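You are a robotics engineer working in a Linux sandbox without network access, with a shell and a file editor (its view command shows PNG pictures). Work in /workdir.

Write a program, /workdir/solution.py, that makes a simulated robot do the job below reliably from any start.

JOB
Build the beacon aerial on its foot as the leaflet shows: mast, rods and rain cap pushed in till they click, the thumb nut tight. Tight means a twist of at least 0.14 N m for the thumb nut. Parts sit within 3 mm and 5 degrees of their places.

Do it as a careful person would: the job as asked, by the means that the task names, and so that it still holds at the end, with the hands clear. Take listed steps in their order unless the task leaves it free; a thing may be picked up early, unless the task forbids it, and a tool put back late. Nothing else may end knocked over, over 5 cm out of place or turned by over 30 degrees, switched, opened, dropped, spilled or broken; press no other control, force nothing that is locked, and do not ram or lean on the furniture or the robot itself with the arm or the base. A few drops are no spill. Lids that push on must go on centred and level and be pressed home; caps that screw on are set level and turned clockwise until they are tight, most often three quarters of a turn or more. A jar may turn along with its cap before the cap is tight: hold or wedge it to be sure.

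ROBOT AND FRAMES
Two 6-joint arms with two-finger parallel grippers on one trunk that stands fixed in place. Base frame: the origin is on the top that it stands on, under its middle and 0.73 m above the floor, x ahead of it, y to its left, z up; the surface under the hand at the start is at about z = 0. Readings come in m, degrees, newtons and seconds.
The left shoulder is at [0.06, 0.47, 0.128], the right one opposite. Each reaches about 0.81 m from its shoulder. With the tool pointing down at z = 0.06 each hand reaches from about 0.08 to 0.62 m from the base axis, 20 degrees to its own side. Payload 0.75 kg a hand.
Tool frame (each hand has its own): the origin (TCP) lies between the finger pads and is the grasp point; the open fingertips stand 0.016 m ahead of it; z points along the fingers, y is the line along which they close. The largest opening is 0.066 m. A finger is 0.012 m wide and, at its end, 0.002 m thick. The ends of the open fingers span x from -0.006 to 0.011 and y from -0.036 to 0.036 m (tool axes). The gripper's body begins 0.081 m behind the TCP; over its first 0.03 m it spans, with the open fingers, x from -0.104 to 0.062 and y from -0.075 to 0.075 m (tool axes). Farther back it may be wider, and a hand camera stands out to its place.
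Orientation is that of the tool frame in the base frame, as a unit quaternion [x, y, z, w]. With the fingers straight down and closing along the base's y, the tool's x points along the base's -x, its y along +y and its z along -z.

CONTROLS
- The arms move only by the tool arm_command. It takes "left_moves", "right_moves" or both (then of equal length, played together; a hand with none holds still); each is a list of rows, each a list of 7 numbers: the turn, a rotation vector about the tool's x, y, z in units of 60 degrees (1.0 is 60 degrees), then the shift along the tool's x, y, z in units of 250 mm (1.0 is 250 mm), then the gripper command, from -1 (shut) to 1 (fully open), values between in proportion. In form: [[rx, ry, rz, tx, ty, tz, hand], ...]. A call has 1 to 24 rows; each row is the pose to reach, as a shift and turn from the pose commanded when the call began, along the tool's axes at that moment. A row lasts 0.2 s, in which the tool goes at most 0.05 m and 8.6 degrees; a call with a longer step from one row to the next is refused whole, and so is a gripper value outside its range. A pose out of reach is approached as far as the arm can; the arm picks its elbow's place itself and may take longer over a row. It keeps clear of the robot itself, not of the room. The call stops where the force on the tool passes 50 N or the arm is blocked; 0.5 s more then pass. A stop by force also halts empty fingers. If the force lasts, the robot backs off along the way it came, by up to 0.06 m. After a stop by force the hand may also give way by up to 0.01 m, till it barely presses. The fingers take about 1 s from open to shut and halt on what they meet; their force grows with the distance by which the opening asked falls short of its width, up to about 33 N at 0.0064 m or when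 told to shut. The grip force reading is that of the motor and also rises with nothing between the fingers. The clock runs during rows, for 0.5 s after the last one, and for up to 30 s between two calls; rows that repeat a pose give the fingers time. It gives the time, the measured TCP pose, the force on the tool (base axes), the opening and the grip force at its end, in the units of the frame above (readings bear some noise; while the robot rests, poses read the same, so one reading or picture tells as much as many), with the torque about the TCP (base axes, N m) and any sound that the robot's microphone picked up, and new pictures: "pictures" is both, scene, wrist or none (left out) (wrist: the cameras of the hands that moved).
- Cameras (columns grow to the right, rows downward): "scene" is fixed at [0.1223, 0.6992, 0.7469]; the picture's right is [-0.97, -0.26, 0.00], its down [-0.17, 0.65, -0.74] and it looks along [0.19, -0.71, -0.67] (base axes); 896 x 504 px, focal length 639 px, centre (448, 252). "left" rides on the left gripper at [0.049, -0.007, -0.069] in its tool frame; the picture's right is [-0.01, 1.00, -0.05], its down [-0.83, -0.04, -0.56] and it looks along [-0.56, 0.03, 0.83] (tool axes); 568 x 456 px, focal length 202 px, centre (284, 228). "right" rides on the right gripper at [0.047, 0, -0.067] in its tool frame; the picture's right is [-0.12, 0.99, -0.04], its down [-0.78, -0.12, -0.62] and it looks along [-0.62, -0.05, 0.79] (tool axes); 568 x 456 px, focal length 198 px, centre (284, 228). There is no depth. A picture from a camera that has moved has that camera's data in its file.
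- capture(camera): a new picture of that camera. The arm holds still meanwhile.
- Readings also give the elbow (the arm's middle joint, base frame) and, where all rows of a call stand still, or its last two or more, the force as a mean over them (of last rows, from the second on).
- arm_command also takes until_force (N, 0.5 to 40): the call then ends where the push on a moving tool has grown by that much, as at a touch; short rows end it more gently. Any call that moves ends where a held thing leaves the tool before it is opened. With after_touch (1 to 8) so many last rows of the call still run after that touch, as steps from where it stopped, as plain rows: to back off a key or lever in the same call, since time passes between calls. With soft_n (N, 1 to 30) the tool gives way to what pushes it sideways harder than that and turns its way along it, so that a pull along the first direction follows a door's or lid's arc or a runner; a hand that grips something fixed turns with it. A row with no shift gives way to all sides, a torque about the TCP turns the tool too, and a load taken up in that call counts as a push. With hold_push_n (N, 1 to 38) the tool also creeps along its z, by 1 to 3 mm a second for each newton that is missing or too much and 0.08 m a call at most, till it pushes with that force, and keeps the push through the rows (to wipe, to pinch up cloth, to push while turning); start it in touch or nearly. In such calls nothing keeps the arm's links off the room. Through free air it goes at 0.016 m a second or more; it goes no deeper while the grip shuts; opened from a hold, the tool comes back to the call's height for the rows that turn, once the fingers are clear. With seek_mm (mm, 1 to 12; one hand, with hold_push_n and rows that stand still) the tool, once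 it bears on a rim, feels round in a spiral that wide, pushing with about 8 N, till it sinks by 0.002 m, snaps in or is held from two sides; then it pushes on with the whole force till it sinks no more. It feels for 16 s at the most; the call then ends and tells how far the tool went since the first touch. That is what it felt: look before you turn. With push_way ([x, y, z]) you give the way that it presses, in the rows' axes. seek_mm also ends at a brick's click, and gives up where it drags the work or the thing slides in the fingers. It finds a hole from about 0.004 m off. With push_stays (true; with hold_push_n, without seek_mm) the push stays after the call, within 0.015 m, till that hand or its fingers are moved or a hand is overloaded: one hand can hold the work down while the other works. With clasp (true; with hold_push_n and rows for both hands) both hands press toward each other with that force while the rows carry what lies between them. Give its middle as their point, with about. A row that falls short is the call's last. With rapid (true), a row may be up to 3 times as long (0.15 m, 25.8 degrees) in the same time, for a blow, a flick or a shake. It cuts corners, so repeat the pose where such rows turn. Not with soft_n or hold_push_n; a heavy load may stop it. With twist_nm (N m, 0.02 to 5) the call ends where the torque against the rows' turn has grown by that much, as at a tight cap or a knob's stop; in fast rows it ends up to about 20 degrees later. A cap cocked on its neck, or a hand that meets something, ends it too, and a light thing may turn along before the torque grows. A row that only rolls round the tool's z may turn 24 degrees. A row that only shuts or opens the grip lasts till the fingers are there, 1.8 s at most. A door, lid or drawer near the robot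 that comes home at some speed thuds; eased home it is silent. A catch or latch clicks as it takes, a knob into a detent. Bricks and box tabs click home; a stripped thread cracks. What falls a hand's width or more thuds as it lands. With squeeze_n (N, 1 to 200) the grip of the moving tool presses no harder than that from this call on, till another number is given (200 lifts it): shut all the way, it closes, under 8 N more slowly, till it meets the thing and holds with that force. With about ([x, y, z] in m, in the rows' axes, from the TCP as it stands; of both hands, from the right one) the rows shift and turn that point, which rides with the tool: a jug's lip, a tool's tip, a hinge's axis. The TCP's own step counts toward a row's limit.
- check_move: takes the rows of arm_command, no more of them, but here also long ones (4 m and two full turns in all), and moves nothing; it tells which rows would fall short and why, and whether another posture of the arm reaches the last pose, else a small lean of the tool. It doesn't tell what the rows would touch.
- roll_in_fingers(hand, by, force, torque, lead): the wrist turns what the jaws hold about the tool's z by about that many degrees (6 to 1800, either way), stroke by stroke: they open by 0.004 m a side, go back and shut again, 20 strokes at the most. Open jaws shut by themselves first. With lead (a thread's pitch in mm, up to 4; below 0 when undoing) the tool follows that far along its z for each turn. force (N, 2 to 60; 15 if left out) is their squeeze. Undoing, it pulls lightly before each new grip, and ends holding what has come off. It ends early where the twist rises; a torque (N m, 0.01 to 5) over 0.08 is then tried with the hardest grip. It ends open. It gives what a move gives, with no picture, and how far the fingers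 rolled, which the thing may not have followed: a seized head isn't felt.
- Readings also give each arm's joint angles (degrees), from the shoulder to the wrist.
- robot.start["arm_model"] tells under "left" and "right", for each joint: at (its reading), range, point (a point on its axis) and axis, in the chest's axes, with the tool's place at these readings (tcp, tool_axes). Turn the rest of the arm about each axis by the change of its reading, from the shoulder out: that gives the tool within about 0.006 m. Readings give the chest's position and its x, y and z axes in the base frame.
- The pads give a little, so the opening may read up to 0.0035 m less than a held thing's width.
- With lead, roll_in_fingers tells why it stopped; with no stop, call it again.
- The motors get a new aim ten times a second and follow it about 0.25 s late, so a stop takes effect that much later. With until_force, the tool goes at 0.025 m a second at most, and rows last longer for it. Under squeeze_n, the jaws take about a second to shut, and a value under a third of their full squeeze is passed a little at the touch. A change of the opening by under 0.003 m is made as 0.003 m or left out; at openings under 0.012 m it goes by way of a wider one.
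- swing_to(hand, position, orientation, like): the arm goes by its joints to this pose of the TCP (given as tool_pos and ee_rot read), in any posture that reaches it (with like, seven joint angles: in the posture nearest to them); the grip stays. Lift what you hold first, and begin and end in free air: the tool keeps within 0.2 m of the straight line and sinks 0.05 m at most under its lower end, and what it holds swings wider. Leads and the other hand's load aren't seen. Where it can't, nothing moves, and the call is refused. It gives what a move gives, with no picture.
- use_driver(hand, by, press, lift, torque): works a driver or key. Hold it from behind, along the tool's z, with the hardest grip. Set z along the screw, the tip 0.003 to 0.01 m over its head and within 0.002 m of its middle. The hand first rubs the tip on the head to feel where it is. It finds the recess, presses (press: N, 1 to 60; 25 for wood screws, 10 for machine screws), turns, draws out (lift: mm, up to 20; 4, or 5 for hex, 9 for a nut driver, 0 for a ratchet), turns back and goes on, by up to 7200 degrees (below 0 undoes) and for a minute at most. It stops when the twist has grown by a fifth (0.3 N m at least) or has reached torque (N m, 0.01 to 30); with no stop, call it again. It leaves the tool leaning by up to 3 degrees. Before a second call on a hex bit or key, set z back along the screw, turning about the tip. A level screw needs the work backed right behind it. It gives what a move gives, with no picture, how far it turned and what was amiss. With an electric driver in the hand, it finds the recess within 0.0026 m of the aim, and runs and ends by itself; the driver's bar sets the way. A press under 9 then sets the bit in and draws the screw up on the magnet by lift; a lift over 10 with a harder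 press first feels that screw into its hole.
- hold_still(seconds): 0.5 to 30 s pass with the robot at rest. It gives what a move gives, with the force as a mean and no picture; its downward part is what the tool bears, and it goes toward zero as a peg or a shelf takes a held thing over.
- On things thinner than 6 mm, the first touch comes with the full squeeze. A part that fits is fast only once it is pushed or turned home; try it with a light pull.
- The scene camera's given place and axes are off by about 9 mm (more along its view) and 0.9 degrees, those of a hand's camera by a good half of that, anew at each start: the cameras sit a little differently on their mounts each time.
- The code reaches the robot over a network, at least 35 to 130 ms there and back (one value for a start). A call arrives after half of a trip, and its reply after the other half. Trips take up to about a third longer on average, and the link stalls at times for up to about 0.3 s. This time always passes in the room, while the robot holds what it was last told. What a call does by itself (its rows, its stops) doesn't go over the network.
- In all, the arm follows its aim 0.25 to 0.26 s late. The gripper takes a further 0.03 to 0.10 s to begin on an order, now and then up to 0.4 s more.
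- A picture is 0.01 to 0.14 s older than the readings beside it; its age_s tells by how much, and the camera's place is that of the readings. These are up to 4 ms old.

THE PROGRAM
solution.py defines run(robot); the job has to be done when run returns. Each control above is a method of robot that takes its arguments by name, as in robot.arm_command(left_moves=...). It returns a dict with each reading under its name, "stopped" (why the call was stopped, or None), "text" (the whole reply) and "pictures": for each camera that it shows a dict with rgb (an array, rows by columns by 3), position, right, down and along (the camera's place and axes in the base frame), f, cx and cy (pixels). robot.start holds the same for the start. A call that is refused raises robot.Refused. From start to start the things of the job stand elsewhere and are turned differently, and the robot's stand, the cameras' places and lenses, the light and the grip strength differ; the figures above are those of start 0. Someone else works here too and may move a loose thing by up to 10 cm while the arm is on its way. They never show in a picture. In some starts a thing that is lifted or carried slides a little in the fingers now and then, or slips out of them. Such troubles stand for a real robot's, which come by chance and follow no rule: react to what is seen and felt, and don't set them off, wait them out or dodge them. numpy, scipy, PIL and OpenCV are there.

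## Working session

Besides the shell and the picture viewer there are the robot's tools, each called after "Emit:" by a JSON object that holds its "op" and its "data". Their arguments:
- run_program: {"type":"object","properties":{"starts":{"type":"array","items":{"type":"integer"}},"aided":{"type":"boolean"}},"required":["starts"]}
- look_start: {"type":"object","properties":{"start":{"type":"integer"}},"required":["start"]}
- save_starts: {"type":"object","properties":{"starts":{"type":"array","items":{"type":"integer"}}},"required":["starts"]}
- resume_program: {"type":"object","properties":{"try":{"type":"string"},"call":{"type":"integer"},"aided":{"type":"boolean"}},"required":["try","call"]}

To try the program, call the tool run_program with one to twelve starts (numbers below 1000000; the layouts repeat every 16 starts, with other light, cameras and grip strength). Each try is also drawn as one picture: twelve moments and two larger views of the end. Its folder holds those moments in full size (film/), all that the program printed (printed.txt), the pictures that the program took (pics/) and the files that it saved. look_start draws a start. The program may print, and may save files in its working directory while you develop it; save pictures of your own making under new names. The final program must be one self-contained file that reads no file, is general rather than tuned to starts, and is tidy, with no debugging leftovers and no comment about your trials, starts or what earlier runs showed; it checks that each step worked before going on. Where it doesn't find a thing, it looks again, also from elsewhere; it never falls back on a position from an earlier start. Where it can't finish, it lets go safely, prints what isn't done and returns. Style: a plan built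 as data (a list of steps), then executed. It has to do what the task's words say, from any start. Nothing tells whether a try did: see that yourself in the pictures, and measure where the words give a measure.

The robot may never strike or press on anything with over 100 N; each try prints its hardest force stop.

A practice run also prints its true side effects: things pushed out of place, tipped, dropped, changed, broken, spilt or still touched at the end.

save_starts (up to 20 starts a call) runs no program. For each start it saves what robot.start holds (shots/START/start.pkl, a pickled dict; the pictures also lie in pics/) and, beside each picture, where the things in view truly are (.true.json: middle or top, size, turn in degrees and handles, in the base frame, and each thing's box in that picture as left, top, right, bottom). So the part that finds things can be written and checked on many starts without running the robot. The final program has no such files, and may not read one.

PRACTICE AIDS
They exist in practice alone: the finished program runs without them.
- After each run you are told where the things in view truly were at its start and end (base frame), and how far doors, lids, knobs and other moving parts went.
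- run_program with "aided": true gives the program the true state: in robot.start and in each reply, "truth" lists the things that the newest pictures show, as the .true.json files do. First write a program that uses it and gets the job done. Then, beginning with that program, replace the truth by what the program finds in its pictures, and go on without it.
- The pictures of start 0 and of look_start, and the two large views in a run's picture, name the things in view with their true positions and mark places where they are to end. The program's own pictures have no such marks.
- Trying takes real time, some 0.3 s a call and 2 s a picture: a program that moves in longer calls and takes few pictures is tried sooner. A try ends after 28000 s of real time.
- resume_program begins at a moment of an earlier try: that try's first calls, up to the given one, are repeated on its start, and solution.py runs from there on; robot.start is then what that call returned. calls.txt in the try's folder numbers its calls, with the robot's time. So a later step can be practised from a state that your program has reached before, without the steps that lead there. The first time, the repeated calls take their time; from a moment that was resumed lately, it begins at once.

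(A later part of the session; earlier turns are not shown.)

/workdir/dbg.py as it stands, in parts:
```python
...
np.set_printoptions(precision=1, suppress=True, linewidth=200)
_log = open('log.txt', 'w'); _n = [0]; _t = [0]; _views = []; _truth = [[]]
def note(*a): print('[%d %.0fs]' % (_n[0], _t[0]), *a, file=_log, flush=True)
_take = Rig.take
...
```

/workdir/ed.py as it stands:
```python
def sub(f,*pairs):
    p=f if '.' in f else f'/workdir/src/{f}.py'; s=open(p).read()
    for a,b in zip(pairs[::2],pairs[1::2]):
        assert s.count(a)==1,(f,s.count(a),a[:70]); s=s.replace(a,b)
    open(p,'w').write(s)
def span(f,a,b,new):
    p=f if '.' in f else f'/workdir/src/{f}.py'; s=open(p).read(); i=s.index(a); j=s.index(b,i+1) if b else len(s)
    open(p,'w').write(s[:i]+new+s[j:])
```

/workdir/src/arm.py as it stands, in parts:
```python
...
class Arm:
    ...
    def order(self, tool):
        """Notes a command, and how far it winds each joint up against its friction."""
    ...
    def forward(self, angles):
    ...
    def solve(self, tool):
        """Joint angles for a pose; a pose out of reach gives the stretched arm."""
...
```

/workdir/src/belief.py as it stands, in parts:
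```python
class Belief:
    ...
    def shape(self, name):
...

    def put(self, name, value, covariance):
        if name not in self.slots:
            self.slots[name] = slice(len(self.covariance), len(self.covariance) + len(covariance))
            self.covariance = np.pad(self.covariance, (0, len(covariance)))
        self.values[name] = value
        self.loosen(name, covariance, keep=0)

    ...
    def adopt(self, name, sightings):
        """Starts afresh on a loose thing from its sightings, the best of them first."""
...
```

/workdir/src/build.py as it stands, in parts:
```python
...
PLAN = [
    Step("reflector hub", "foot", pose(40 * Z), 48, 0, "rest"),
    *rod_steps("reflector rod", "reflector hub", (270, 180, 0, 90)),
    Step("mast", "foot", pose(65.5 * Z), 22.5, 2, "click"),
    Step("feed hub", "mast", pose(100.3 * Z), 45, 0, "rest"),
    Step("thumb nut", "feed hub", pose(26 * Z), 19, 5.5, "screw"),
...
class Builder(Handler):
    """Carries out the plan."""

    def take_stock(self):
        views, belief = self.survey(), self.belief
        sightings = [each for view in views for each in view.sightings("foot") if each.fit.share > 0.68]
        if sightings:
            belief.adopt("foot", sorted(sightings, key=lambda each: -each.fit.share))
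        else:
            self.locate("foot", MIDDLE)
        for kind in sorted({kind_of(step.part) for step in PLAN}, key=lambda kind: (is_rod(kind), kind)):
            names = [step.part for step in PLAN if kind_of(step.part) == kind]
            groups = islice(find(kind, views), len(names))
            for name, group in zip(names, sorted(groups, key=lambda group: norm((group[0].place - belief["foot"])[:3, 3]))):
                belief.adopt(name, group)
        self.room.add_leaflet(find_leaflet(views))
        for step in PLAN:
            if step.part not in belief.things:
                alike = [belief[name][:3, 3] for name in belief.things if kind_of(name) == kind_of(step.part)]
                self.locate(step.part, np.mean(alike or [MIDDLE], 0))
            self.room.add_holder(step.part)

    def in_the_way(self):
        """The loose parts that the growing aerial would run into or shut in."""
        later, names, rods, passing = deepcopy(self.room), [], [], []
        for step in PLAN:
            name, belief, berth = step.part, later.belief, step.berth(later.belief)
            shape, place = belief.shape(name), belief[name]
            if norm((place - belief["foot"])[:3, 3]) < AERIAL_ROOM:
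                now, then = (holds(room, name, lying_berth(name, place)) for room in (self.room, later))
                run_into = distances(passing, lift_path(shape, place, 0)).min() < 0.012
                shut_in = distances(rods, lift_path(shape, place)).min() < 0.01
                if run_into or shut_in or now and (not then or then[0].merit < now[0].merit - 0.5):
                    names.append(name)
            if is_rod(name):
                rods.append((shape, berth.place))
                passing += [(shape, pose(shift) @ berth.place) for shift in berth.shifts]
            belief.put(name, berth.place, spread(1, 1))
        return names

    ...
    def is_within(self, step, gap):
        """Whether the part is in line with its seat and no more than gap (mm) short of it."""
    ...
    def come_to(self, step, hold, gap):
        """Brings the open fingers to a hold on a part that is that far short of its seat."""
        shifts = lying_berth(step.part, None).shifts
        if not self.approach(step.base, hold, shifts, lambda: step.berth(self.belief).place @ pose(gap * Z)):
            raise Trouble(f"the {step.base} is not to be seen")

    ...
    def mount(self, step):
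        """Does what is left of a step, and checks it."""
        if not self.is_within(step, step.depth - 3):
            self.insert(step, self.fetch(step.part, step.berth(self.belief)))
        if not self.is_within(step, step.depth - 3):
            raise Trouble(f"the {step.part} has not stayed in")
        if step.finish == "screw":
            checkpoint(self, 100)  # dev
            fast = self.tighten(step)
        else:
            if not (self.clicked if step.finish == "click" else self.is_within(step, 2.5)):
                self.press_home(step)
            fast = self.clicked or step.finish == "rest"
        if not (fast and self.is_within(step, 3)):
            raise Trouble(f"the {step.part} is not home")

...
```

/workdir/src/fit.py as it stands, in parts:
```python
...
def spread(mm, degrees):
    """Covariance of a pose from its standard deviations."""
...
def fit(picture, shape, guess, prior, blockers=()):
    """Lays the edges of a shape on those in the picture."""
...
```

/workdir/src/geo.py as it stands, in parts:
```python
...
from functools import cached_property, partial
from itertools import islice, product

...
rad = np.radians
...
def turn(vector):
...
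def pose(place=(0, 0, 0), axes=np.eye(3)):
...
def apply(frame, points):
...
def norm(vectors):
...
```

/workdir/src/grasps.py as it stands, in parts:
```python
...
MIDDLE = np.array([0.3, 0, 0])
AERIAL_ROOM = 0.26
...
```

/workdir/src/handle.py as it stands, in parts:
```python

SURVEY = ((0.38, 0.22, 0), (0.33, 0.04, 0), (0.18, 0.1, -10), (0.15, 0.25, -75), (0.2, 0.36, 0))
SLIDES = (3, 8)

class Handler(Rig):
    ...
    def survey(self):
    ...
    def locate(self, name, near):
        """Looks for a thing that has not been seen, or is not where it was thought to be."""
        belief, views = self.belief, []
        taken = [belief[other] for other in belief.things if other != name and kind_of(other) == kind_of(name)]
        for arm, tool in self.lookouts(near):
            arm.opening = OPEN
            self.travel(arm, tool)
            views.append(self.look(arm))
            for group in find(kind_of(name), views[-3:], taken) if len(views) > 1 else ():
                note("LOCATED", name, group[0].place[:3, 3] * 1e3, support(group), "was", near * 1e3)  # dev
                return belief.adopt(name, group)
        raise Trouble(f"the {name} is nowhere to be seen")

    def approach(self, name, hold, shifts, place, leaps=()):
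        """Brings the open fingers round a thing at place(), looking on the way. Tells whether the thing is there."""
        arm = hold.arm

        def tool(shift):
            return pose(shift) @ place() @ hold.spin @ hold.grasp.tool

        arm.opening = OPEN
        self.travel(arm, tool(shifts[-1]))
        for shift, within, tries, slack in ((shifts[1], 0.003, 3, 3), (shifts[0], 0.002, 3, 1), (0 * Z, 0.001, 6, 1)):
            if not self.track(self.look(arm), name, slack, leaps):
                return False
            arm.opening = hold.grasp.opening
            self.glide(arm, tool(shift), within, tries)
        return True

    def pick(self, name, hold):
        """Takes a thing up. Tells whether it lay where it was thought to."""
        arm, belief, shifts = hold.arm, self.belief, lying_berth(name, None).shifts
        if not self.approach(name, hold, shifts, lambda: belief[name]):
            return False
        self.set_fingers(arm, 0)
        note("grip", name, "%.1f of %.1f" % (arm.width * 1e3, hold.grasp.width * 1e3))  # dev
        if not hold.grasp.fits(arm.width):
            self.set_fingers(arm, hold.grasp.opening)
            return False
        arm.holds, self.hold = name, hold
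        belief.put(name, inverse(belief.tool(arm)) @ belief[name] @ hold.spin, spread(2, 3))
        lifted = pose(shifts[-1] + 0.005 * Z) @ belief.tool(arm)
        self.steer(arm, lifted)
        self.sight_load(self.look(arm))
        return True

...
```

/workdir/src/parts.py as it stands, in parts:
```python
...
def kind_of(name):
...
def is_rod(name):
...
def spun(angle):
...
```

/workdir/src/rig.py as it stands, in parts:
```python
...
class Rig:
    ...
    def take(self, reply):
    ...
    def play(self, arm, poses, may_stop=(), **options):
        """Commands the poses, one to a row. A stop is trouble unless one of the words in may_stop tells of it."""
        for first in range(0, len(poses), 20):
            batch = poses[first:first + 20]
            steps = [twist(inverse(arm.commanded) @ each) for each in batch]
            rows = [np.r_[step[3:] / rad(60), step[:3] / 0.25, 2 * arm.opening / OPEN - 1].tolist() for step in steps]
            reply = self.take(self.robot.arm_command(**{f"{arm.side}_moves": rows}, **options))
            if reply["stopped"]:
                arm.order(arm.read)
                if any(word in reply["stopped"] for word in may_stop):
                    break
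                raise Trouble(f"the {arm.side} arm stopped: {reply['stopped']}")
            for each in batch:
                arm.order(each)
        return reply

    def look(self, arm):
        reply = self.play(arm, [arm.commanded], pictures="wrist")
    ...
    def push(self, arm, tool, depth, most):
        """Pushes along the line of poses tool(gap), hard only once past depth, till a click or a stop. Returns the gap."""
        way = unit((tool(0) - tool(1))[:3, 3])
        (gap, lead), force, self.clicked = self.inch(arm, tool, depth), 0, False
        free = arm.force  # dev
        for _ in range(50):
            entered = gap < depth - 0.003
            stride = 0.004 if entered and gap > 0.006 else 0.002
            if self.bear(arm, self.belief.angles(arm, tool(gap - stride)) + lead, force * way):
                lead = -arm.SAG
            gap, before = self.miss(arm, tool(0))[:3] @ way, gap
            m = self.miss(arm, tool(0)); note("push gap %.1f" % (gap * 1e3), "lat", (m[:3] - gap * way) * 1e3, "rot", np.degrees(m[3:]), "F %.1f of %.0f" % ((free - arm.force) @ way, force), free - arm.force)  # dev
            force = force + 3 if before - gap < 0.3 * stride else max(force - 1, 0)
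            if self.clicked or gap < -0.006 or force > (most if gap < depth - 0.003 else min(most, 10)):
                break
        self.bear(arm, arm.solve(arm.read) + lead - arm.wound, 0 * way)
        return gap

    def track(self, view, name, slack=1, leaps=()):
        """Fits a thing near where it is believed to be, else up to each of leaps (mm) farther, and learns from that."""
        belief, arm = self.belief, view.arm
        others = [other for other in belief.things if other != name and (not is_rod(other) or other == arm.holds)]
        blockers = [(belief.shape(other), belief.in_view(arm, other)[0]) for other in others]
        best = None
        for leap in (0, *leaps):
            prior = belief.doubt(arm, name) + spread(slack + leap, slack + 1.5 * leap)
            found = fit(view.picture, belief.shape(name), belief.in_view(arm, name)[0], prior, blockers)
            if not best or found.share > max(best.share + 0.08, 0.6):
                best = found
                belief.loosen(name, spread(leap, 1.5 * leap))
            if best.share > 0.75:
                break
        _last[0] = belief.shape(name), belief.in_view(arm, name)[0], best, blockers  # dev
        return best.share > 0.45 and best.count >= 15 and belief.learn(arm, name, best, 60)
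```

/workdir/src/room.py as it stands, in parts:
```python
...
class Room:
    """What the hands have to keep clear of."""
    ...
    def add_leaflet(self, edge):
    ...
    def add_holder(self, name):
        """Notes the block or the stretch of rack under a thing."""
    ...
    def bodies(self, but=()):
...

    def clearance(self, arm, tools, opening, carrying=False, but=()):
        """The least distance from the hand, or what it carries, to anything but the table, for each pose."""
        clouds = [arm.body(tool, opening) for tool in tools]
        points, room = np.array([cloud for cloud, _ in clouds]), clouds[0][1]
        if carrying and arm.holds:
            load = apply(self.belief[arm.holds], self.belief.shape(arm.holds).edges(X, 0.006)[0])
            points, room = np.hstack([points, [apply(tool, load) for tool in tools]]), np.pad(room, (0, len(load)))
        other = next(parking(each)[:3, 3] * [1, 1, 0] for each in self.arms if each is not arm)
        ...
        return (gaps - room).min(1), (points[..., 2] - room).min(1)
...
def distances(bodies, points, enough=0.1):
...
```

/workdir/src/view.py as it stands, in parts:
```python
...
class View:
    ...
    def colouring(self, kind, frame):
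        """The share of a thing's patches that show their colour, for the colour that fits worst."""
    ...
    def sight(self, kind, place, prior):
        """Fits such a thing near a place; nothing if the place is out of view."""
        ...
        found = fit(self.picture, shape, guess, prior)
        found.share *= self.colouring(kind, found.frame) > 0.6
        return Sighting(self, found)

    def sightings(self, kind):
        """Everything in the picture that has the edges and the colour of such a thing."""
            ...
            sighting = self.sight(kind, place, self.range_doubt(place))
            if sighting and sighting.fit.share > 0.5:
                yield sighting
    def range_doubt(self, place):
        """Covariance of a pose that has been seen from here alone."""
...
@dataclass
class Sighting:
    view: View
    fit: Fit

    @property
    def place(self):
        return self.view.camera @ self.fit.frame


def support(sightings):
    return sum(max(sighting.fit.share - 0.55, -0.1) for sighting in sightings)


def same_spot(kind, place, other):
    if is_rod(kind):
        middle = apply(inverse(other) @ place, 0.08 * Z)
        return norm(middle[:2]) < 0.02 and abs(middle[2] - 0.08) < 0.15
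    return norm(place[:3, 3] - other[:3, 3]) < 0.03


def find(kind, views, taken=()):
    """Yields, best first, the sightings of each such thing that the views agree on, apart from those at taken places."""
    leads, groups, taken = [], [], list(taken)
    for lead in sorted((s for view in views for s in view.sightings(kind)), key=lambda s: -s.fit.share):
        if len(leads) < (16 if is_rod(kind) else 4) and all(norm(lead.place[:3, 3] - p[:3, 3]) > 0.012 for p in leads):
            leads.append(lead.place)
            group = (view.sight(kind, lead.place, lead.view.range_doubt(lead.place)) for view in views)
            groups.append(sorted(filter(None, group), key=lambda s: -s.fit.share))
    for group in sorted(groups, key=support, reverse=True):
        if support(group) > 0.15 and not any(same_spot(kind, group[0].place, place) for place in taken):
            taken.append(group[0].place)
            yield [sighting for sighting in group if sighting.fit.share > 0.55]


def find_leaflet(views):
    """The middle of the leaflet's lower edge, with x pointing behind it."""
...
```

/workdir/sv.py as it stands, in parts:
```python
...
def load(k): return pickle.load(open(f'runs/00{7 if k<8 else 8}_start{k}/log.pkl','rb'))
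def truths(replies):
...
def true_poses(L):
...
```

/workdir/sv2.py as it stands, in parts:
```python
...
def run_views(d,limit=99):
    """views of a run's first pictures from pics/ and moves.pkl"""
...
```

```bash
cd /workdir && awk -F'[[ ]' '($2>=750 && $2<=765)' runs/025_start10/log.txt | grep -v "inch gap" | cut -c1-120; grep -h "RESULT \(mast\|feed\)\|SEATED \(mast\|feed\)\|TRY \(mast\|feed\)" runs/02[45]*/log.txt | cut -c1-100
```

```text
[750 1076s] push gap 13.3 lat [ 0.4 -1.4 -0. ] rot [-0.1 -0.2 -0.1] F 0.4 of 8 [-0.5 -2.1 -0.4]
[751 1077s] push gap 10.9 lat [ 0.6 -1.2 -0. ] rot [-0.1 -0.2 -0.1] F 1.4 of 7 [-0.6 -0.5 -1.4]
[752 1078s] push gap 7.4 lat [ 0.7 -1.3 -0. ] rot [-0.2 -0.3 -0. ] F 0.4 of 6 [-0.4 -0.4 -0.4]
[753 1079s] push gap 7.4 lat [ 0.7 -1.2 -0. ] rot [-0.1 -0.4  0. ] F -0.5 of 5 [ 0.3 -3.6  0.5]
[754 1080s] push gap 2.2 lat [ 0.6 -1.2 -0. ] rot [-0.2 -0.4  0.3] F 1.2 of 8 [-0.9 -0.8 -1.2]
[755 1081s] push gap 2.2 lat [ 0.6 -1.2 -0. ] rot [-0.2 -0.4  0.3] F 0.5 of 7 [-0.5 -2.1 -0.5]
[756 1082s] push gap 2.2 lat [ 0.8 -1.1 -0. ] rot [ 0.1 -0.2  0.1] F 4.8 of 10 [ 0.6 -2.9 -4.8]
[757 1083s] TRY feed hub (0, 0) gap 2.2 False
[758 1084s]   track feed hub ok 0.85/226 [-0.  0. -0.] [ 0.1  0.1 -0. ] s 0.974
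[758 1084s]   track mast ok 0.90/71 [-0.1  0.8  0.8] [0.1 0.1 0. ] s 0.974
[758 1084s] SEATED feed hub [0.1 1.  4.8] [-0.1  0.1 -0.4]
[761 1088s]   track feed hub ok 0.85/206 [-0.2  1.7  2.3] [-0.   0.1 -0.4] s 0.974
[761 1088s]   track mast ok 0.83/15 [-0.   0.  -0.6] [-0.8  0.1  0.2] s 0.974
[761 1088s] RESULT feed hub [-0.3  0.1  2.5] [ 0.5  0.  -0.4]
[761 1088s] PRESS feed hub right
[765 1099s]   track mast NO 0.60/6 [ 0.6  1.2 -0.2] [-2.6  0.3  0. ] s 0.974
[765 1099s] TROUBLE the mast is not to be seen
[765 1099s] CHECKPOINT 965
[360 531s] TRY mast (0, 0) gap -0.6 True
[361 532s] SEATED mast [-0.3  0.2 -0.6] [-0.1  0.   0.1]
[364 536s] RESULT mast [-0.3  0.2 -0. ] [-0.2 -0.3 -0. ]
[409 594s] TRY feed hub (0, 0) gap 1.6 False
[410 594s] SEATED feed hub [ 0.9 -0.5  1.1] [0.3 0.6 0.8]
[413 598s] RESULT feed hub [ 0.7 -0.1  1.2] [ 0.2 -0.  -0. ]
[261 368s] TRY mast (0, 0) gap -0.7 True
[262 369s] SEATED mast [0.1 0.9 0.8] [0.2 0.2 0.1]
[265 373s] RESULT mast [0.  0.1 0.2] [-0.6  0.1  0.2]
[338 478s] TRY feed hub (0, 0) gap 0.1 False
[339 478s] SEATED feed hub [-0.4  0.   0. ] [-0.1  0.3 -0.7]
[342 482s] RESULT feed hub [-0.3  0.5 -0. ] [-0.4  0.2 -0. ]
[358 534s] TRY mast (0, 0) gap -0.8 True
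[359 535s] SEATED mast [-1.3 -0.1 -0.6] [0.3 0.7 0.3]
[362 539s] RESULT mast [-0.5 -0.2  0.6] [ 0.1 -0.3 -0.3]
[406 596s] TRY feed hub (0, 0) gap 0.4 False
[407 597s] SEATED feed hub [0.1 0.1 0.4] [-0.1 -0.9  0.2]
[410 601s] RESULT feed hub [-0.6  0.1  0.3] [ 0.2 -0.7  0.3]
[706 1017s] TRY mast (0, 0) gap -0.9 True
[707 1018s] SEATED mast [ 0.2 -0.2 -1.4] [ 0.1 -0.5 -0.2]
[710 1022s] RESULT mast [-0.1 -0.2  0.5] [ 0.3 -0.5  0. ]
[757 1083s] TRY feed hub (0, 0) gap 2.2 False
[758 1084s] SEATED feed hub [0.1 1.  4.8] [-0.1  0.1 -0.4]
[761 1088s] RESULT feed hub [-0.3  0.1  2.5] [ 0.5  0.  -0.4]
[314 474s] TRY mast (0, 0) gap -0.3 True
[315 474s] SEATED mast [-0.8 -0.2 -0.3] [ 0.1  0.1 -0.3]
[318 479s] RESULT mast [-0.2 -0.1  0.2] [ 0.2 -0.6 -0.3]
[362 531s] TRY feed hub (0, 0) gap 0.2 False
[363 532s] SEATED feed hub [0.5 0.4 1.4] [-0.1  0.2  0.2]
[366 537s] RESULT feed hub [0.2 0.3 0.2] [-0.   0.2 -0.2]
```

```bash
cd /workdir && awk -F'[[ ]' '($2>=652 && $2<=672)' runs/025_start3/log.txt | grep -v "inch gap" | cut -c1-230; python3 -c "
import pickle,numpy as np
np.set_printoptions(precision=1,suppress=True)
for m in pickle.load(open('runs/025_start3/moves.pkl','rb')):
    if m['n'] in(655,660,662,667): print(m['n'],np.degrees(m['cmd']),np.degrees(m['q']),m['read'][:3,3]*1e3)
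"
```

```text
[654 1022s]   track dipole rod 3 ok 0.96/69 [ 1.   0.2 -0.2] [0.  1.6 0. ] s 0.938
[654 1022s]   track feed hub ok 0.83/166 [ 0.9  0.1 -0.3] [ 0.4 -1.7 -0.5] s 0.938
[654 1022s] RESULT dipole rod 3 [ 0.3 -0.1  0.7] [-0.5  1.7 -0. ]
[654 1022s] CHECKPOINT 11
[654 1022s] PLAN dipole rod 4 right -0.9 None
[656 1027s]   track dipole rod 4 ok 0.91/94 [ 3.   0.7 -0.7] [ 0.7 -3.   0. ] s 0.938
[658 1030s]   track dipole rod 4 ok 0.87/114 [1.2 0.3 0.1] [-0.  -1.8 -0. ] s 0.938
[661 1033s]   track dipole rod 4 ok 0.83/134 [1.3 0.2 0.3] [ 0.1 -1.8 -0. ] s 0.938
[662 1034s] TEXT ["right hand out of reach, approached as far as the arm can: row 1 (row 1: the arm would meet the robot's body; short by 0.006 m and 1.0 degrees)"]
[663 1034s] TEXT ["right hand out of reach, approached as far as the arm can: row 1 (row 1: the arm would meet the robot's body; short by 0.005 m and 1.0 degrees)"]
[664 1035s] TEXT ["right hand out of reach, approached as far as the arm can: row 1 (row 1: the arm would meet the robot's body; short by 0.004 m and 0.0 degrees)"]
[665 1036s] TEXT ["right hand out of reach, approached as far as the arm can: row 1 (row 1: the arm would meet the robot's body; short by 0.004 m and 0.0 degrees)"]
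[666 1037s] TEXT ["right hand out of reach, approached as far as the arm can: row 1 (row 1: the arm would meet the robot's body; short by 0.005 m and 0.0 degrees)"]
[667 1037s] TEXT ["right hand out of reach, approached as far as the arm can: row 1 (row 1: the arm would meet the robot's body; short by 0.004 m and 0.0 degrees)"]
[668 1039s] grip dipole rod 4 10.8 of 12.0
[670 1042s]   track dipole rod 4 ok 0.86/120 [0.7 0.1 0.1] [ 0.2 -1.5 -0. ] s 0.938
655 [ 39.  -24.7 147.3  14.6  61.4  68.3] [ 39.1 -24.2 146.8  14.7  61.5  68.2] [ 166.3 -326.1   70.1]
660 [ 43.2 -17.7 153.3  12.4  46.7  71.9] [ 43.  -16.7 152.6  12.8  47.2  71.5] [ 163.2 -329.2   19.9]
662 [ 44.4 -14.6 154.1  11.6  43.8  73.5] [ 43.8 -16.  153.3  12.3  45.3  72.5] [ 163.1 -329.5   14.9]
667 [ 45.8  -8.4 154.5  10.8  38.8  74.9] [ 43.8 -15.9 153.3  12.2  45.3  72.6] [ 163.  -329.7   14.7]
```

```bash
cd /workdir && python3 - <<'E'
from ed import *
sub('view','''            if sighting and sighting.fit.share > 0.5:''','''            if sighting and sighting.support > 0:''',
'''        found.share *= self.colouring(kind, found.frame) > 0.6
        return Sighting(self, found)
''','''        support = found.share * (self.colouring(kind, found.frame) > 0.6) - (0.43 if is_rod(kind) else 0.55)
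        return Sighting(self, found, max(support, -0.1))
''','''class Sighting:
    view: View
    fit: Fit
''','''class Sighting:
    """A fit in a view, and by how much it is better than one that clutter gives."""

    view: View
    fit: Fit
    support: float
''')
span('view','def support(','def find_leaflet','''def support(sightings):
    return sum(sighting.support for sighting in sightings)


def best_first(sightings):
    return sorted(filter(None, sightings), key=lambda sighting: -sighting.support)


def find(kind, views, is_vacant):
    """Yields, best first, the sightings of each such thing that the views agree on, as long as its place is vacant."""
    leads, groups = [], []
    for lead in best_first(sighting for view in views for sighting in view.sightings(kind)):
        is_new = is_vacant(lead.place) and all(norm((lead.place - place)[:3, 3]) > 0.012 for place in leads)
        if is_new and len(leads) < (16 if is_rod(kind) else 4):
            leads.append(lead.place)
            groups.append(best_first(view.sight(kind, lead.place, lead.view.range_doubt(lead.place)) for view in views))
    for group in sorted(groups, key=support, reverse=True):
        note("  found", kind, group[0].place[:3, 3] * 1e3, "%.2f" % support(group), len(group)) if is_vacant(group[0].place) else 0  # dev
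        if support(group) > 0.2 and is_vacant(group[0].place):
            yield [sighting for sighting in group if sighting.support > 0]


''')
sub('room','''    def clearance(self''','''    def is_vacant(self, name, place):
        """Whether a thing could lie at that place without being inside another."""
        half, high = max((half, high) for _, half, _, high in self.belief.shape(name).solids)
        return distances(self.bodies([name]), apply(place, [high * Z]))[0] > max(half - 0.006, 0.003)

    def clearance(self''')
sub('handle','SURVEY = ((0.38, 0.22, 0),','SURVEY = ((0.42, 0.42, 0), (0.4, 0.22, 0),',
'''        belief, views = self.belief, []
        taken = [belief[other] for other in belief.things if other != name and kind_of(other) == kind_of(name)]
''','''        views = []
''','find(kind_of(name), views[-3:], taken)','find(kind_of(name), views[-3:], partial(self.room.is_vacant, name))','return belief.adopt(name, group)','return self.belief.adopt(name, group)',
'''    def approach(self, name, hold, shifts, place, leaps=()):
        """Brings the open fingers round a thing at place(), looking on the way. Tells whether the thing is there."""''',
'''    def approach(self, names, hold, shifts, place, leaps=()):
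        """Brings the open fingers to a hold at place(), looking for things on the way. Tells whether any is there."""''',
'''            if not self.track(self.look(arm), name, slack, leaps):
''','''            view = self.look(arm)
            if not any([self.track(view, name, slack, leaps) for name in names]):
''','self.approach(name, hold, shifts, lambda: belief[name])','self.approach([name], hold, shifts, lambda: belief[name], SLIDES)','SLIDES = (3, 8)','SLIDES = (3, 9)')
sub('build','self.approach(step.base, hold','self.approach([step.base, step.part], hold','self.is_within(step, 2.5)','self.is_within(step, 4.5)','fast and self.is_within(step, 3)','fast and self.is_within(step, 4.5)')
span('build','    def take_stock','    def in_the_way','''    def take_stock(self):
        """Finds the foot, the leaflet and all parts. Rods are numbered from the foot outward."""
        views, belief, room = self.survey(), self.belief, self.room
        names = ["foot", *sorted((step.part for step in PLAN), key=lambda name: not is_rod(name))]
        for kind, alike in groupby(names, kind_of):
            for name, group in zip(alike, find(kind, views, partial(room.is_vacant, kind))):
                belief.adopt(name, group)
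            if kind == "foot":
                room.add_leaflet(find_leaflet(views))
        for name in names:
            if name not in belief.things:
                places = [belief[other][:3, 3] for other in belief.things if kind_of(other) == kind_of(name)]
                self.locate(name, np.mean(places or [MIDDLE], 0))
            room.add_holder(name)
        for name, other in combinations(names, 2):
            if kind_of(name) == kind_of(other) and belief.from_foot(name) > belief.from_foot(other):
                belief.swap(name, other)

''')
sub('build','norm((place - belief["foot"])[:3, 3]) < AERIAL_ROOM','belief.from_foot(name) < AERIAL_ROOM')
sub('belief','''    def put(self''','''    def from_foot(self, name):
        return norm((self[name] - self["foot"])[:3, 3])

    def swap(self, name, other):
        for table in (self.values, self.slots):
            table[name], table[other] = table[other], table[name]

    def put(self''')
sub('geo','import islice, product','import combinations, groupby, islice, product')
sub('rig','else max(force - 1, 0)','else max(force - 600 * (before - gap), 0)',
'''            reply = self.take(self.robot.arm_command(**{f"{arm.side}_moves": rows}, **options))
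''','''            lead, reply = arm.lead, self.take(self.robot.arm_command(**{f"{arm.side}_moves": rows}, **options))
''','''                arm.order(each)
''','''                arm.order(each)
            if re.search(f"out of reach.*row {len(rows)}:", reply["text"]):
                arm.order(arm.forward(arm.solve(arm.read) + lead))
''','best.share > 0.75','best.share > 0.72','max(best.share + 0.08, 0.6)','max(best.share + 0.08, 0.55)')
E
cat > an48.py <<'E'
__name__='x'; exec(open('an23.py').read()); exec(open('sv2.py').read().split('\n',1)[1])
def note(*a): N.append(a)
for k in sys.argv[1:]:
    N=[]; t0=time.time()
    if k.isdigit(): B,V,P=survey(int(k))
    else: B,V=run_views(k,10); s,l=load(int(k.split('start')[1])%16); P=true_poses(truths([s]+l))[0]
    b=Builder.__new__(Builder); b.arms=list({v.arm.side:v.arm for v in V}.values()); b.belief=B; b.room=Room(B,b.arms); b.survey=lambda:V
    def loc(n,near): print('MISSING',n,end=' '); B.put(n,pose((9,9,9)),spread(1,1))
    b.locate=loc; print(k,end=' '); b.take_stock()
    print('err',*['%.0f'%min(99,min(norm((P[m]-B[n])[:3,3]) for m in P if kind_of(m)==kind_of(n))*1e3) for n in B.things if n!='foot'],end=' sup')
    for kd,g in groupby(N,lambda a:a[1]): print(' ',kd[:2]+kd[-3],*[a[3][:-1] for a in g],end='')
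    if 'leaflet' in P: print(' leaf',((P['leaflet']@spun(rad(90))@pose(-.095*X)@pose(axes=turn(Y*rad(112)))@pose(-.08*X)-b.room.fixtures[4][1])[:2,3]*1e3).round(),end='')
    print(' %.0fs'%(time.time()-t0),flush=True)
E
(python3 an48.py 0 1 2 3 4 5 6 7 runs/025_start5 > v/p1.txt 2>&1 & python3 an48.py 8 9 10 11 12 13 14 15 runs/025_start10 > v/p2.txt 2>&1; wait); cat v/p1.txt v/p2.txt | cut -c1-260
```

```text
0 err 1 2 2 3 2 1 3 3 1 2 1 1 0 sup  foo 1.8  rer 1.2 1.1 0.9 0.8  dir 1.5 1.3 1.0 0.8  reh 1.7  maa 0.3  feh 0.4  thn 2.3  rac 2.8 leaf [-1. -3.] 26s
1 MISSING reflector rod 4 MISSING dipole rod 3 MISSING dipole rod 4 err 8 13 9 7 7 8 7 8 7 8 99 99 99 sup  foo 0.9  rer 0.5 0.2 0.2 0.1 0.0 0.0 0.0 -0.0 -0.1 -0.1 -0.1 -0.2  dir 0.8 0.7 0.0 0.0  reh 1.5  maa 0.6  feh 0.7  thn 0.5  rac 2.6 leaf [-56.  10.] 27s
2 err 6 8 8 5 10 11 10 9 7 9 8 8 8 sup  foo 1.8  rer 0.8 0.4 0.4 0.2  dir 1.5 1.5 1.4 0.5  reh 0.6  maa 1.7  feh 1.1  thn 0.5  rac 2.6 leaf [-5.  6.] 28s
3 err 6 5 5 5 7 7 8 10 4 6 4 5 5 sup  foo 2.5  rer 1.1 0.9 0.8 0.8  dir 1.1 1.0 0.7 0.3  reh 1.1  maa 1.4  feh 1.2  thn 1.0  rac 2.1 leaf [-6. 14.] 26s
4 err 1 3 2 1 1 2 2 2 0 1 1 1 1 sup  foo 2.3  rer 1.3 1.0 0.9 0.9  dir 1.5 1.4 1.3 1.2  reh 2.2  maa 1.4  feh 1.0  thn 2.0  rac 3.0 leaf [ 7. 16.] 28s
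5 MISSING reflector rod 2 MISSING reflector rod 3 MISSING reflector rod 4 err 1 5 5 6 6 2 3 6 1 3 99 99 99 sup  foo 1.5  rer 0.5 0.1 0.1 -0.5  dir 1.2 1.1 0.8 0.5  reh 1.4  maa 1.4  feh 0.4  thn 1.4  rac 3.4 leaf [-6. 25.] 27s
6 MISSING reflector rod 3 MISSING reflector rod 4 err 3 3 4 4 4 12 3 4 5 3 2 99 99 sup  foo 1.1  rer 1.0 0.4 0.1 0.1 0.1 -0.0 -0.0 -0.1 -0.2  dir 0.9 0.8 0.7 0.2  reh 3.0  maa 1.3  feh 1.3  thn 1.1  rac 2.8 leaf [ -8. -20.] 29s
7 MISSING reflector rod 4 MISSING dipole rod 3 MISSING dipole rod 4 err 20 13 13 9 10 9 14 17 20 18 99 99 99 sup  foo 1.4  rer 0.4 0.4 0.2 0.1 0.0 -0.0 -0.0 -0.1 -0.2 -0.3 -0.4  dir 0.5 0.2 0.1 0.1  reh 0.6  maa 0.5  feh 0.8  thn 0.6  rac 1.4 30s
runs/025_start5 MISSING reflector rod 3 MISSING reflector rod 4 err 4 2 5 5 5 6 2 4 5 3 4 99 99 sup  foo 1.3  rer 0.2 0.2 0.1 0.1  dir 0.9 0.9 0.8 0.6  reh 1.1  maa 1.1  feh 0.5  thn 1.1  rac 2.8 leaf [  6. -11.] 22s
8 MISSING dipole rod 3 MISSING dipole rod 4 err 6 27 6 6 2 2 1 3 5 4 5 99 99 sup  foo 2.1  rer 1.8 1.7 1.3 1.2  dir 0.2 0.2 0.1 0.1 -0.2 -0.3  reh 1.1  maa 0.9  feh 1.1  thn 0.3  rac 3.6 leaf [  1. -13.] 26s
9 err 3 2 1 2 4 6 5 8 3 7 3 3 4 sup  foo 1.1  rer 1.1 1.1 0.8 0.2  dir 0.4 0.4 0.4 0.4  reh 1.5  maa 0.2  feh 1.2  thn 2.0  rac 2.5 27s
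10 err 3 3 4 3 2 2 2 3 3 3 2 2 2 sup  foo 2.1  rer 1.4 1.0 0.7 0.4  dir 1.7 1.4 0.7 0.7  reh 0.7  maa 1.5  feh 1.0  thn 0.8  rac 3.3 leaf [  3. -13.] 28s
11 MISSING dipole rod 4 err 7 7 7 7 4 4 3 7 5 7 5 5 99 sup  foo 2.1  rer 1.6 1.4 0.8 0.8  dir 1.1 1.1 0.8 0.1 -0.2  reh 1.9  maa 0.9  feh 2.5  thn 1.6  rac 1.6 leaf [-16.  -1.] 27s
12 err 5 2 3 2 3 4 5 3 4 5 2 2 5 sup  foo 1.7  rer 0.5 0.5 0.2 0.2  dir 1.2 0.9 0.8 0.8  reh 2.4  maa 1.1  feh 1.9  thn 2.4  rac 2.1 28s
13 MISSING dipole rod 4 err 2 2 3 2 4 5 5 4 3 3 2 5 99 sup  foo 3.0  rer 1.0 0.9 0.8 0.3  dir 0.6 0.4 0.4 0.1  reh 2.2  maa 1.1  feh 2.0  thn 0.5  rac 2.5 leaf [5. 8.] 26s
14 MISSING reflector rod 3 MISSING reflector rod 4 err 6 7 4 3 3 4 5 3 3 5 5 99 99 sup  foo 2.6  rer 0.5 0.2 0.1 0.0  dir 1.6 1.6 1.2 1.1  reh 3.0  maa 1.2  feh 0.9  thn 1.5  rac 2.9 leaf [ 10. -10.] 26s
15 MISSING feed hub err 1 1 2 1 2 2 2 2 2 3 1 1 99 sup  foo 0.7  rer 0.8 0.7 0.6 0.5  dir 1.3 1.2 1.0 1.0  reh 1.8  maa 1.1  thn 2.5  rac 1.7 31s
runs/025_start10 MISSING mast err 4 6 4 5 2 3 3 4 4 2 3 2 99 sup  foo 0.9  rer 0.8 0.8 0.6 0.3  dir 1.1 1.0 0.5 0.5  reh 0.3  feh 0.6  thn 0.7  rac 2.5 leaf [ 230. -119.] 22s
```

```bash
cd /workdir && wc -l src/*.py && cat src/view.py
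```

```text
  112 src/arm.py
  131 src/belief.py
  296 src/build.py
  135 src/fit.py
   49 src/geo.py
  195 src/grasps.py
  142 src/handle.py
   70 src/parts.py
   46 src/paths.py
  161 src/rig.py
   71 src/room.py
  133 src/shape.py
  146 src/view.py
 1687 total


CELL = 0.0015
TABLE = np.stack(np.meshgrid(np.arange(-0.08, 0.72, CELL), np.arange(-0.64, 0.6, CELL), [0], indexing="ij"), -1)[:, :, 0]
REST_HEIGHTS = {"mast": 8, "reflector rod": 20, "dipole rod": 20}
LYING = pose(axes=turn(Y * rad(90)))


class View:
    """A picture from a hand's camera, with the arm as it stood."""

    def __init__(self, belief, arm, data):
        self.belief, self.arm, self.picture = belief, copy(arm), Picture(data)
        Fingers(arm.width).cover(self.picture, inverse(arm.mount))
        pixels = self.pixels(TABLE[60:400:6, 160:700:6]).reshape(-1, 2)
        shown = pixels[self.picture.shows(pixels)]
        self.wood = np.median(self.picture.colours(shown) if len(shown) else self.picture.rgb[0], 0)

    @property
    def camera(self):
        return self.belief.camera(self.arm)

    def pixels(self, points):
        return self.picture.pixels(apply(inverse(self.camera), points))

    def tinted(self, colour, pixels):
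        red, green, blue = np.moveaxis(np.log((self.picture.colours(pixels) + 4) / (self.wood + 4)), -1, 0)
        tints = np.maximum(red, blue), red - blue, red + blue - 2 * green
        return np.all([(least < tint) & (tint < most) for tint, least, most in zip(tints, *TINTS[colour])], 0)

    def match(self, points, directions, patches, headings):
        """How well a level outline and its colour patches fit, for each heading and every second cell of the table."""
        pixels = self.pixels(TABLE + Z * np.median(points[:, 2]))
        shown = self.picture.shows(pixels)
        fields = {colour: cv2.dilate(np.uint8(self.tinted(colour, pixels) & shown), None) for colour in patches}
        fields.update(enumerate(1 / (1 + (edge_gaps(self.picture.colours(pixels), shown) / 1.5) ** 2)))
        margin, (rows, columns) = int(norm(points[:, :2]).max() / CELL) + 2, shown.shape
        fields = {key: np.pad((250 * field).astype(np.uint16), margin) for key, field in fields.items()}

        def mean_under(spots, heading, keys):
            cells = np.rint(apply(spun(heading), spots)[:, :2] / CELL).astype(int) + margin
            return sum(fields[key][row:row + rows:2, column:column + columns:2]
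                       for (row, column), key in zip(cells, keys)) / np.float32(250 * len(cells))

        scores = []
        for heading in headings:
            slants = slant_of(apply(spun(heading), directions) * [1, -1, 0])
            scores.append(mean_under(points, heading, slants))
            for colour, spots in patches.items():
                scores[-1] *= mean_under(spots, heading, [colour] * len(spots))
        return np.array(scores)

    def likely_places(self, kind):
        """The poses on the table at which such a thing fits best."""
        shape, mm = self.belief.shape(kind), self.belief.mm
        rest = pose(Z * REST_HEIGHTS.get(kind, 0) * mm) @ (LYING if is_rod(kind) else np.eye(4))
        patches = {colour: apply(rest, spots * mm) for colour, spots in PATCHES[kind].items()}
        eye, height = apply(inverse(rest), 20 * Z), np.vstack(list(patches.values()))[0, 2]
        points, directions = shape.edges(eye, 0.012 if kind == "foot" else 0.0035)
        keep = ~shape.hides(eye, points)
        points, directions = apply(rest, points), directions @ rest[:3, :3].T
        keep &= (np.abs(points[:, 2] - height) < 0.0065) & (np.abs(directions[:, 2]) < 0.8) & (points[:, 0] < 0.09)
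        headings = rad(np.arange(0, 360, 5) if is_rod(kind) else [0] if is_round(kind) else np.arange(0, 90, 6))
        scores = self.match(points[keep], directions[keep], patches, headings)
        best, places = scores.max(0), []
        while best.max() > 0.25 and len(places) < 60:
            row, column = np.unravel_index(best.argmax(), best.shape)
            places.append(pose(TABLE[2 * row, 2 * column]) @ spun(headings[scores[:, row, column].argmax()]) @ rest)
            cv2.circle(best, (int(column), int(row)), 3, 0, -1)
        return sorted(places, key=lambda place: -self.likeness(kind, inverse(self.camera) @ place))

    def colouring(self, kind, frame):
        """The share of a thing's patches that show their colour, for the colour that fits worst."""
        return min(self.tinted(colour, self.picture.pixels(apply(frame, spots * self.belief.mm))).mean()
                   for colour, spots in PATCHES[kind].items())

    def likeness(self, kind, frame):
        points, normals = outline(self.picture, self.belief.shape(kind), frame)
        nearness = self.picture.nearness(self.picture.pixels(points), slant_of(normals), 2.5)
        return nearness.sum() / (len(points) + 5) + 0.15 * self.colouring(kind, frame)

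    def sight(self, kind, place, prior):
        """Fits such a thing near a place; nothing if the place is out of view."""
        guess, shape = inverse(self.camera) @ place, self.belief.shape(kind)
        if norm(guess[:3, 3]) > 0.52 or visible(self.picture, apply(guess, shape.edges(X, 0.005)[0]), []).mean() < 0.7:
            return None
        found = fit(self.picture, shape, guess, prior)
        support = found.share * (self.colouring(kind, found.frame) > 0.6) - (0.43 if is_rod(kind) else 0.55)
        return Sighting(self, found, max(support, -0.1))

    def sightings(self, kind):
        """Everything in the picture that has the edges and the colour of such a thing."""
        for place in self.likely_places(kind)[:10 if is_rod(kind) else 3]:
            sighting = self.sight(kind, place, self.range_doubt(place))
            if sighting and sighting.support > 0:
                yield sighting

    def range_doubt(self, place):
        """Covariance of a pose that has been seen from here alone."""
        ray = np.r_[apply(inverse(place), self.camera[:3, 3]), 0, 0, 0]
        return spread(2, 3) + np.outer(ray, ray) * 0.025 ** 2


@dataclass
class Sighting:
    """A fit in a view, and by how much it is better than one that clutter gives."""

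    view: View
    fit: Fit
    support: float

    @property
    def place(self):
        return self.view.camera @ self.fit.frame


def support(sightings):
    return sum(sighting.support for sighting in sightings)


def best_first(sightings):
    return sorted(filter(None, sightings), key=lambda sighting: -sighting.support)


def find(kind, views, is_vacant):
    """Yields, best first, the sightings of each such thing that the views agree on, as long as its place is vacant."""
    leads, groups = [], []
    for lead in best_first(sighting for view in views for sighting in view.sightings(kind)):
        is_new = is_vacant(lead.place) and all(norm((lead.place - place)[:3, 3]) > 0.012 for place in leads)
        if is_new and len(leads) < (16 if is_rod(kind) else 4):
            leads.append(lead.place)
            groups.append(best_first(view.sight(kind, lead.place, lead.view.range_doubt(lead.place)) for view in views))
    for group in sorted(groups, key=support, reverse=True):
        note("  found", kind, group[0].place[:3, 3] * 1e3, "%.2f" % support(group), len(group)) if is_vacant(group[0].place) else 0  # dev
        if support(group) > 0.2 and is_vacant(group[0].place):
            yield [sighting for sighting in group if sighting.support > 0]


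def find_leaflet(views):
    """The middle of the leaflet's lower edge, with x pointing behind it."""
    points, directions = line(-0.2 * Y + 0.003 * Z, 0.2 * Y + 0.003 * Z, 0.008)
    headings = rad(np.arange(-36, 36.1, 1.5))
    scores = sum(view.match(points, directions, {"silver": points + 0.01 * X}, headings) ** 0.5 for view in views)
    scores[:, TABLE[::2, 0, 0] < 0.35] = 0
    index, row, column = np.unravel_index(scores.argmax(), scores.shape)
    return pose(TABLE[2 * row, 2 * column]) @ spun(headings[index])
```

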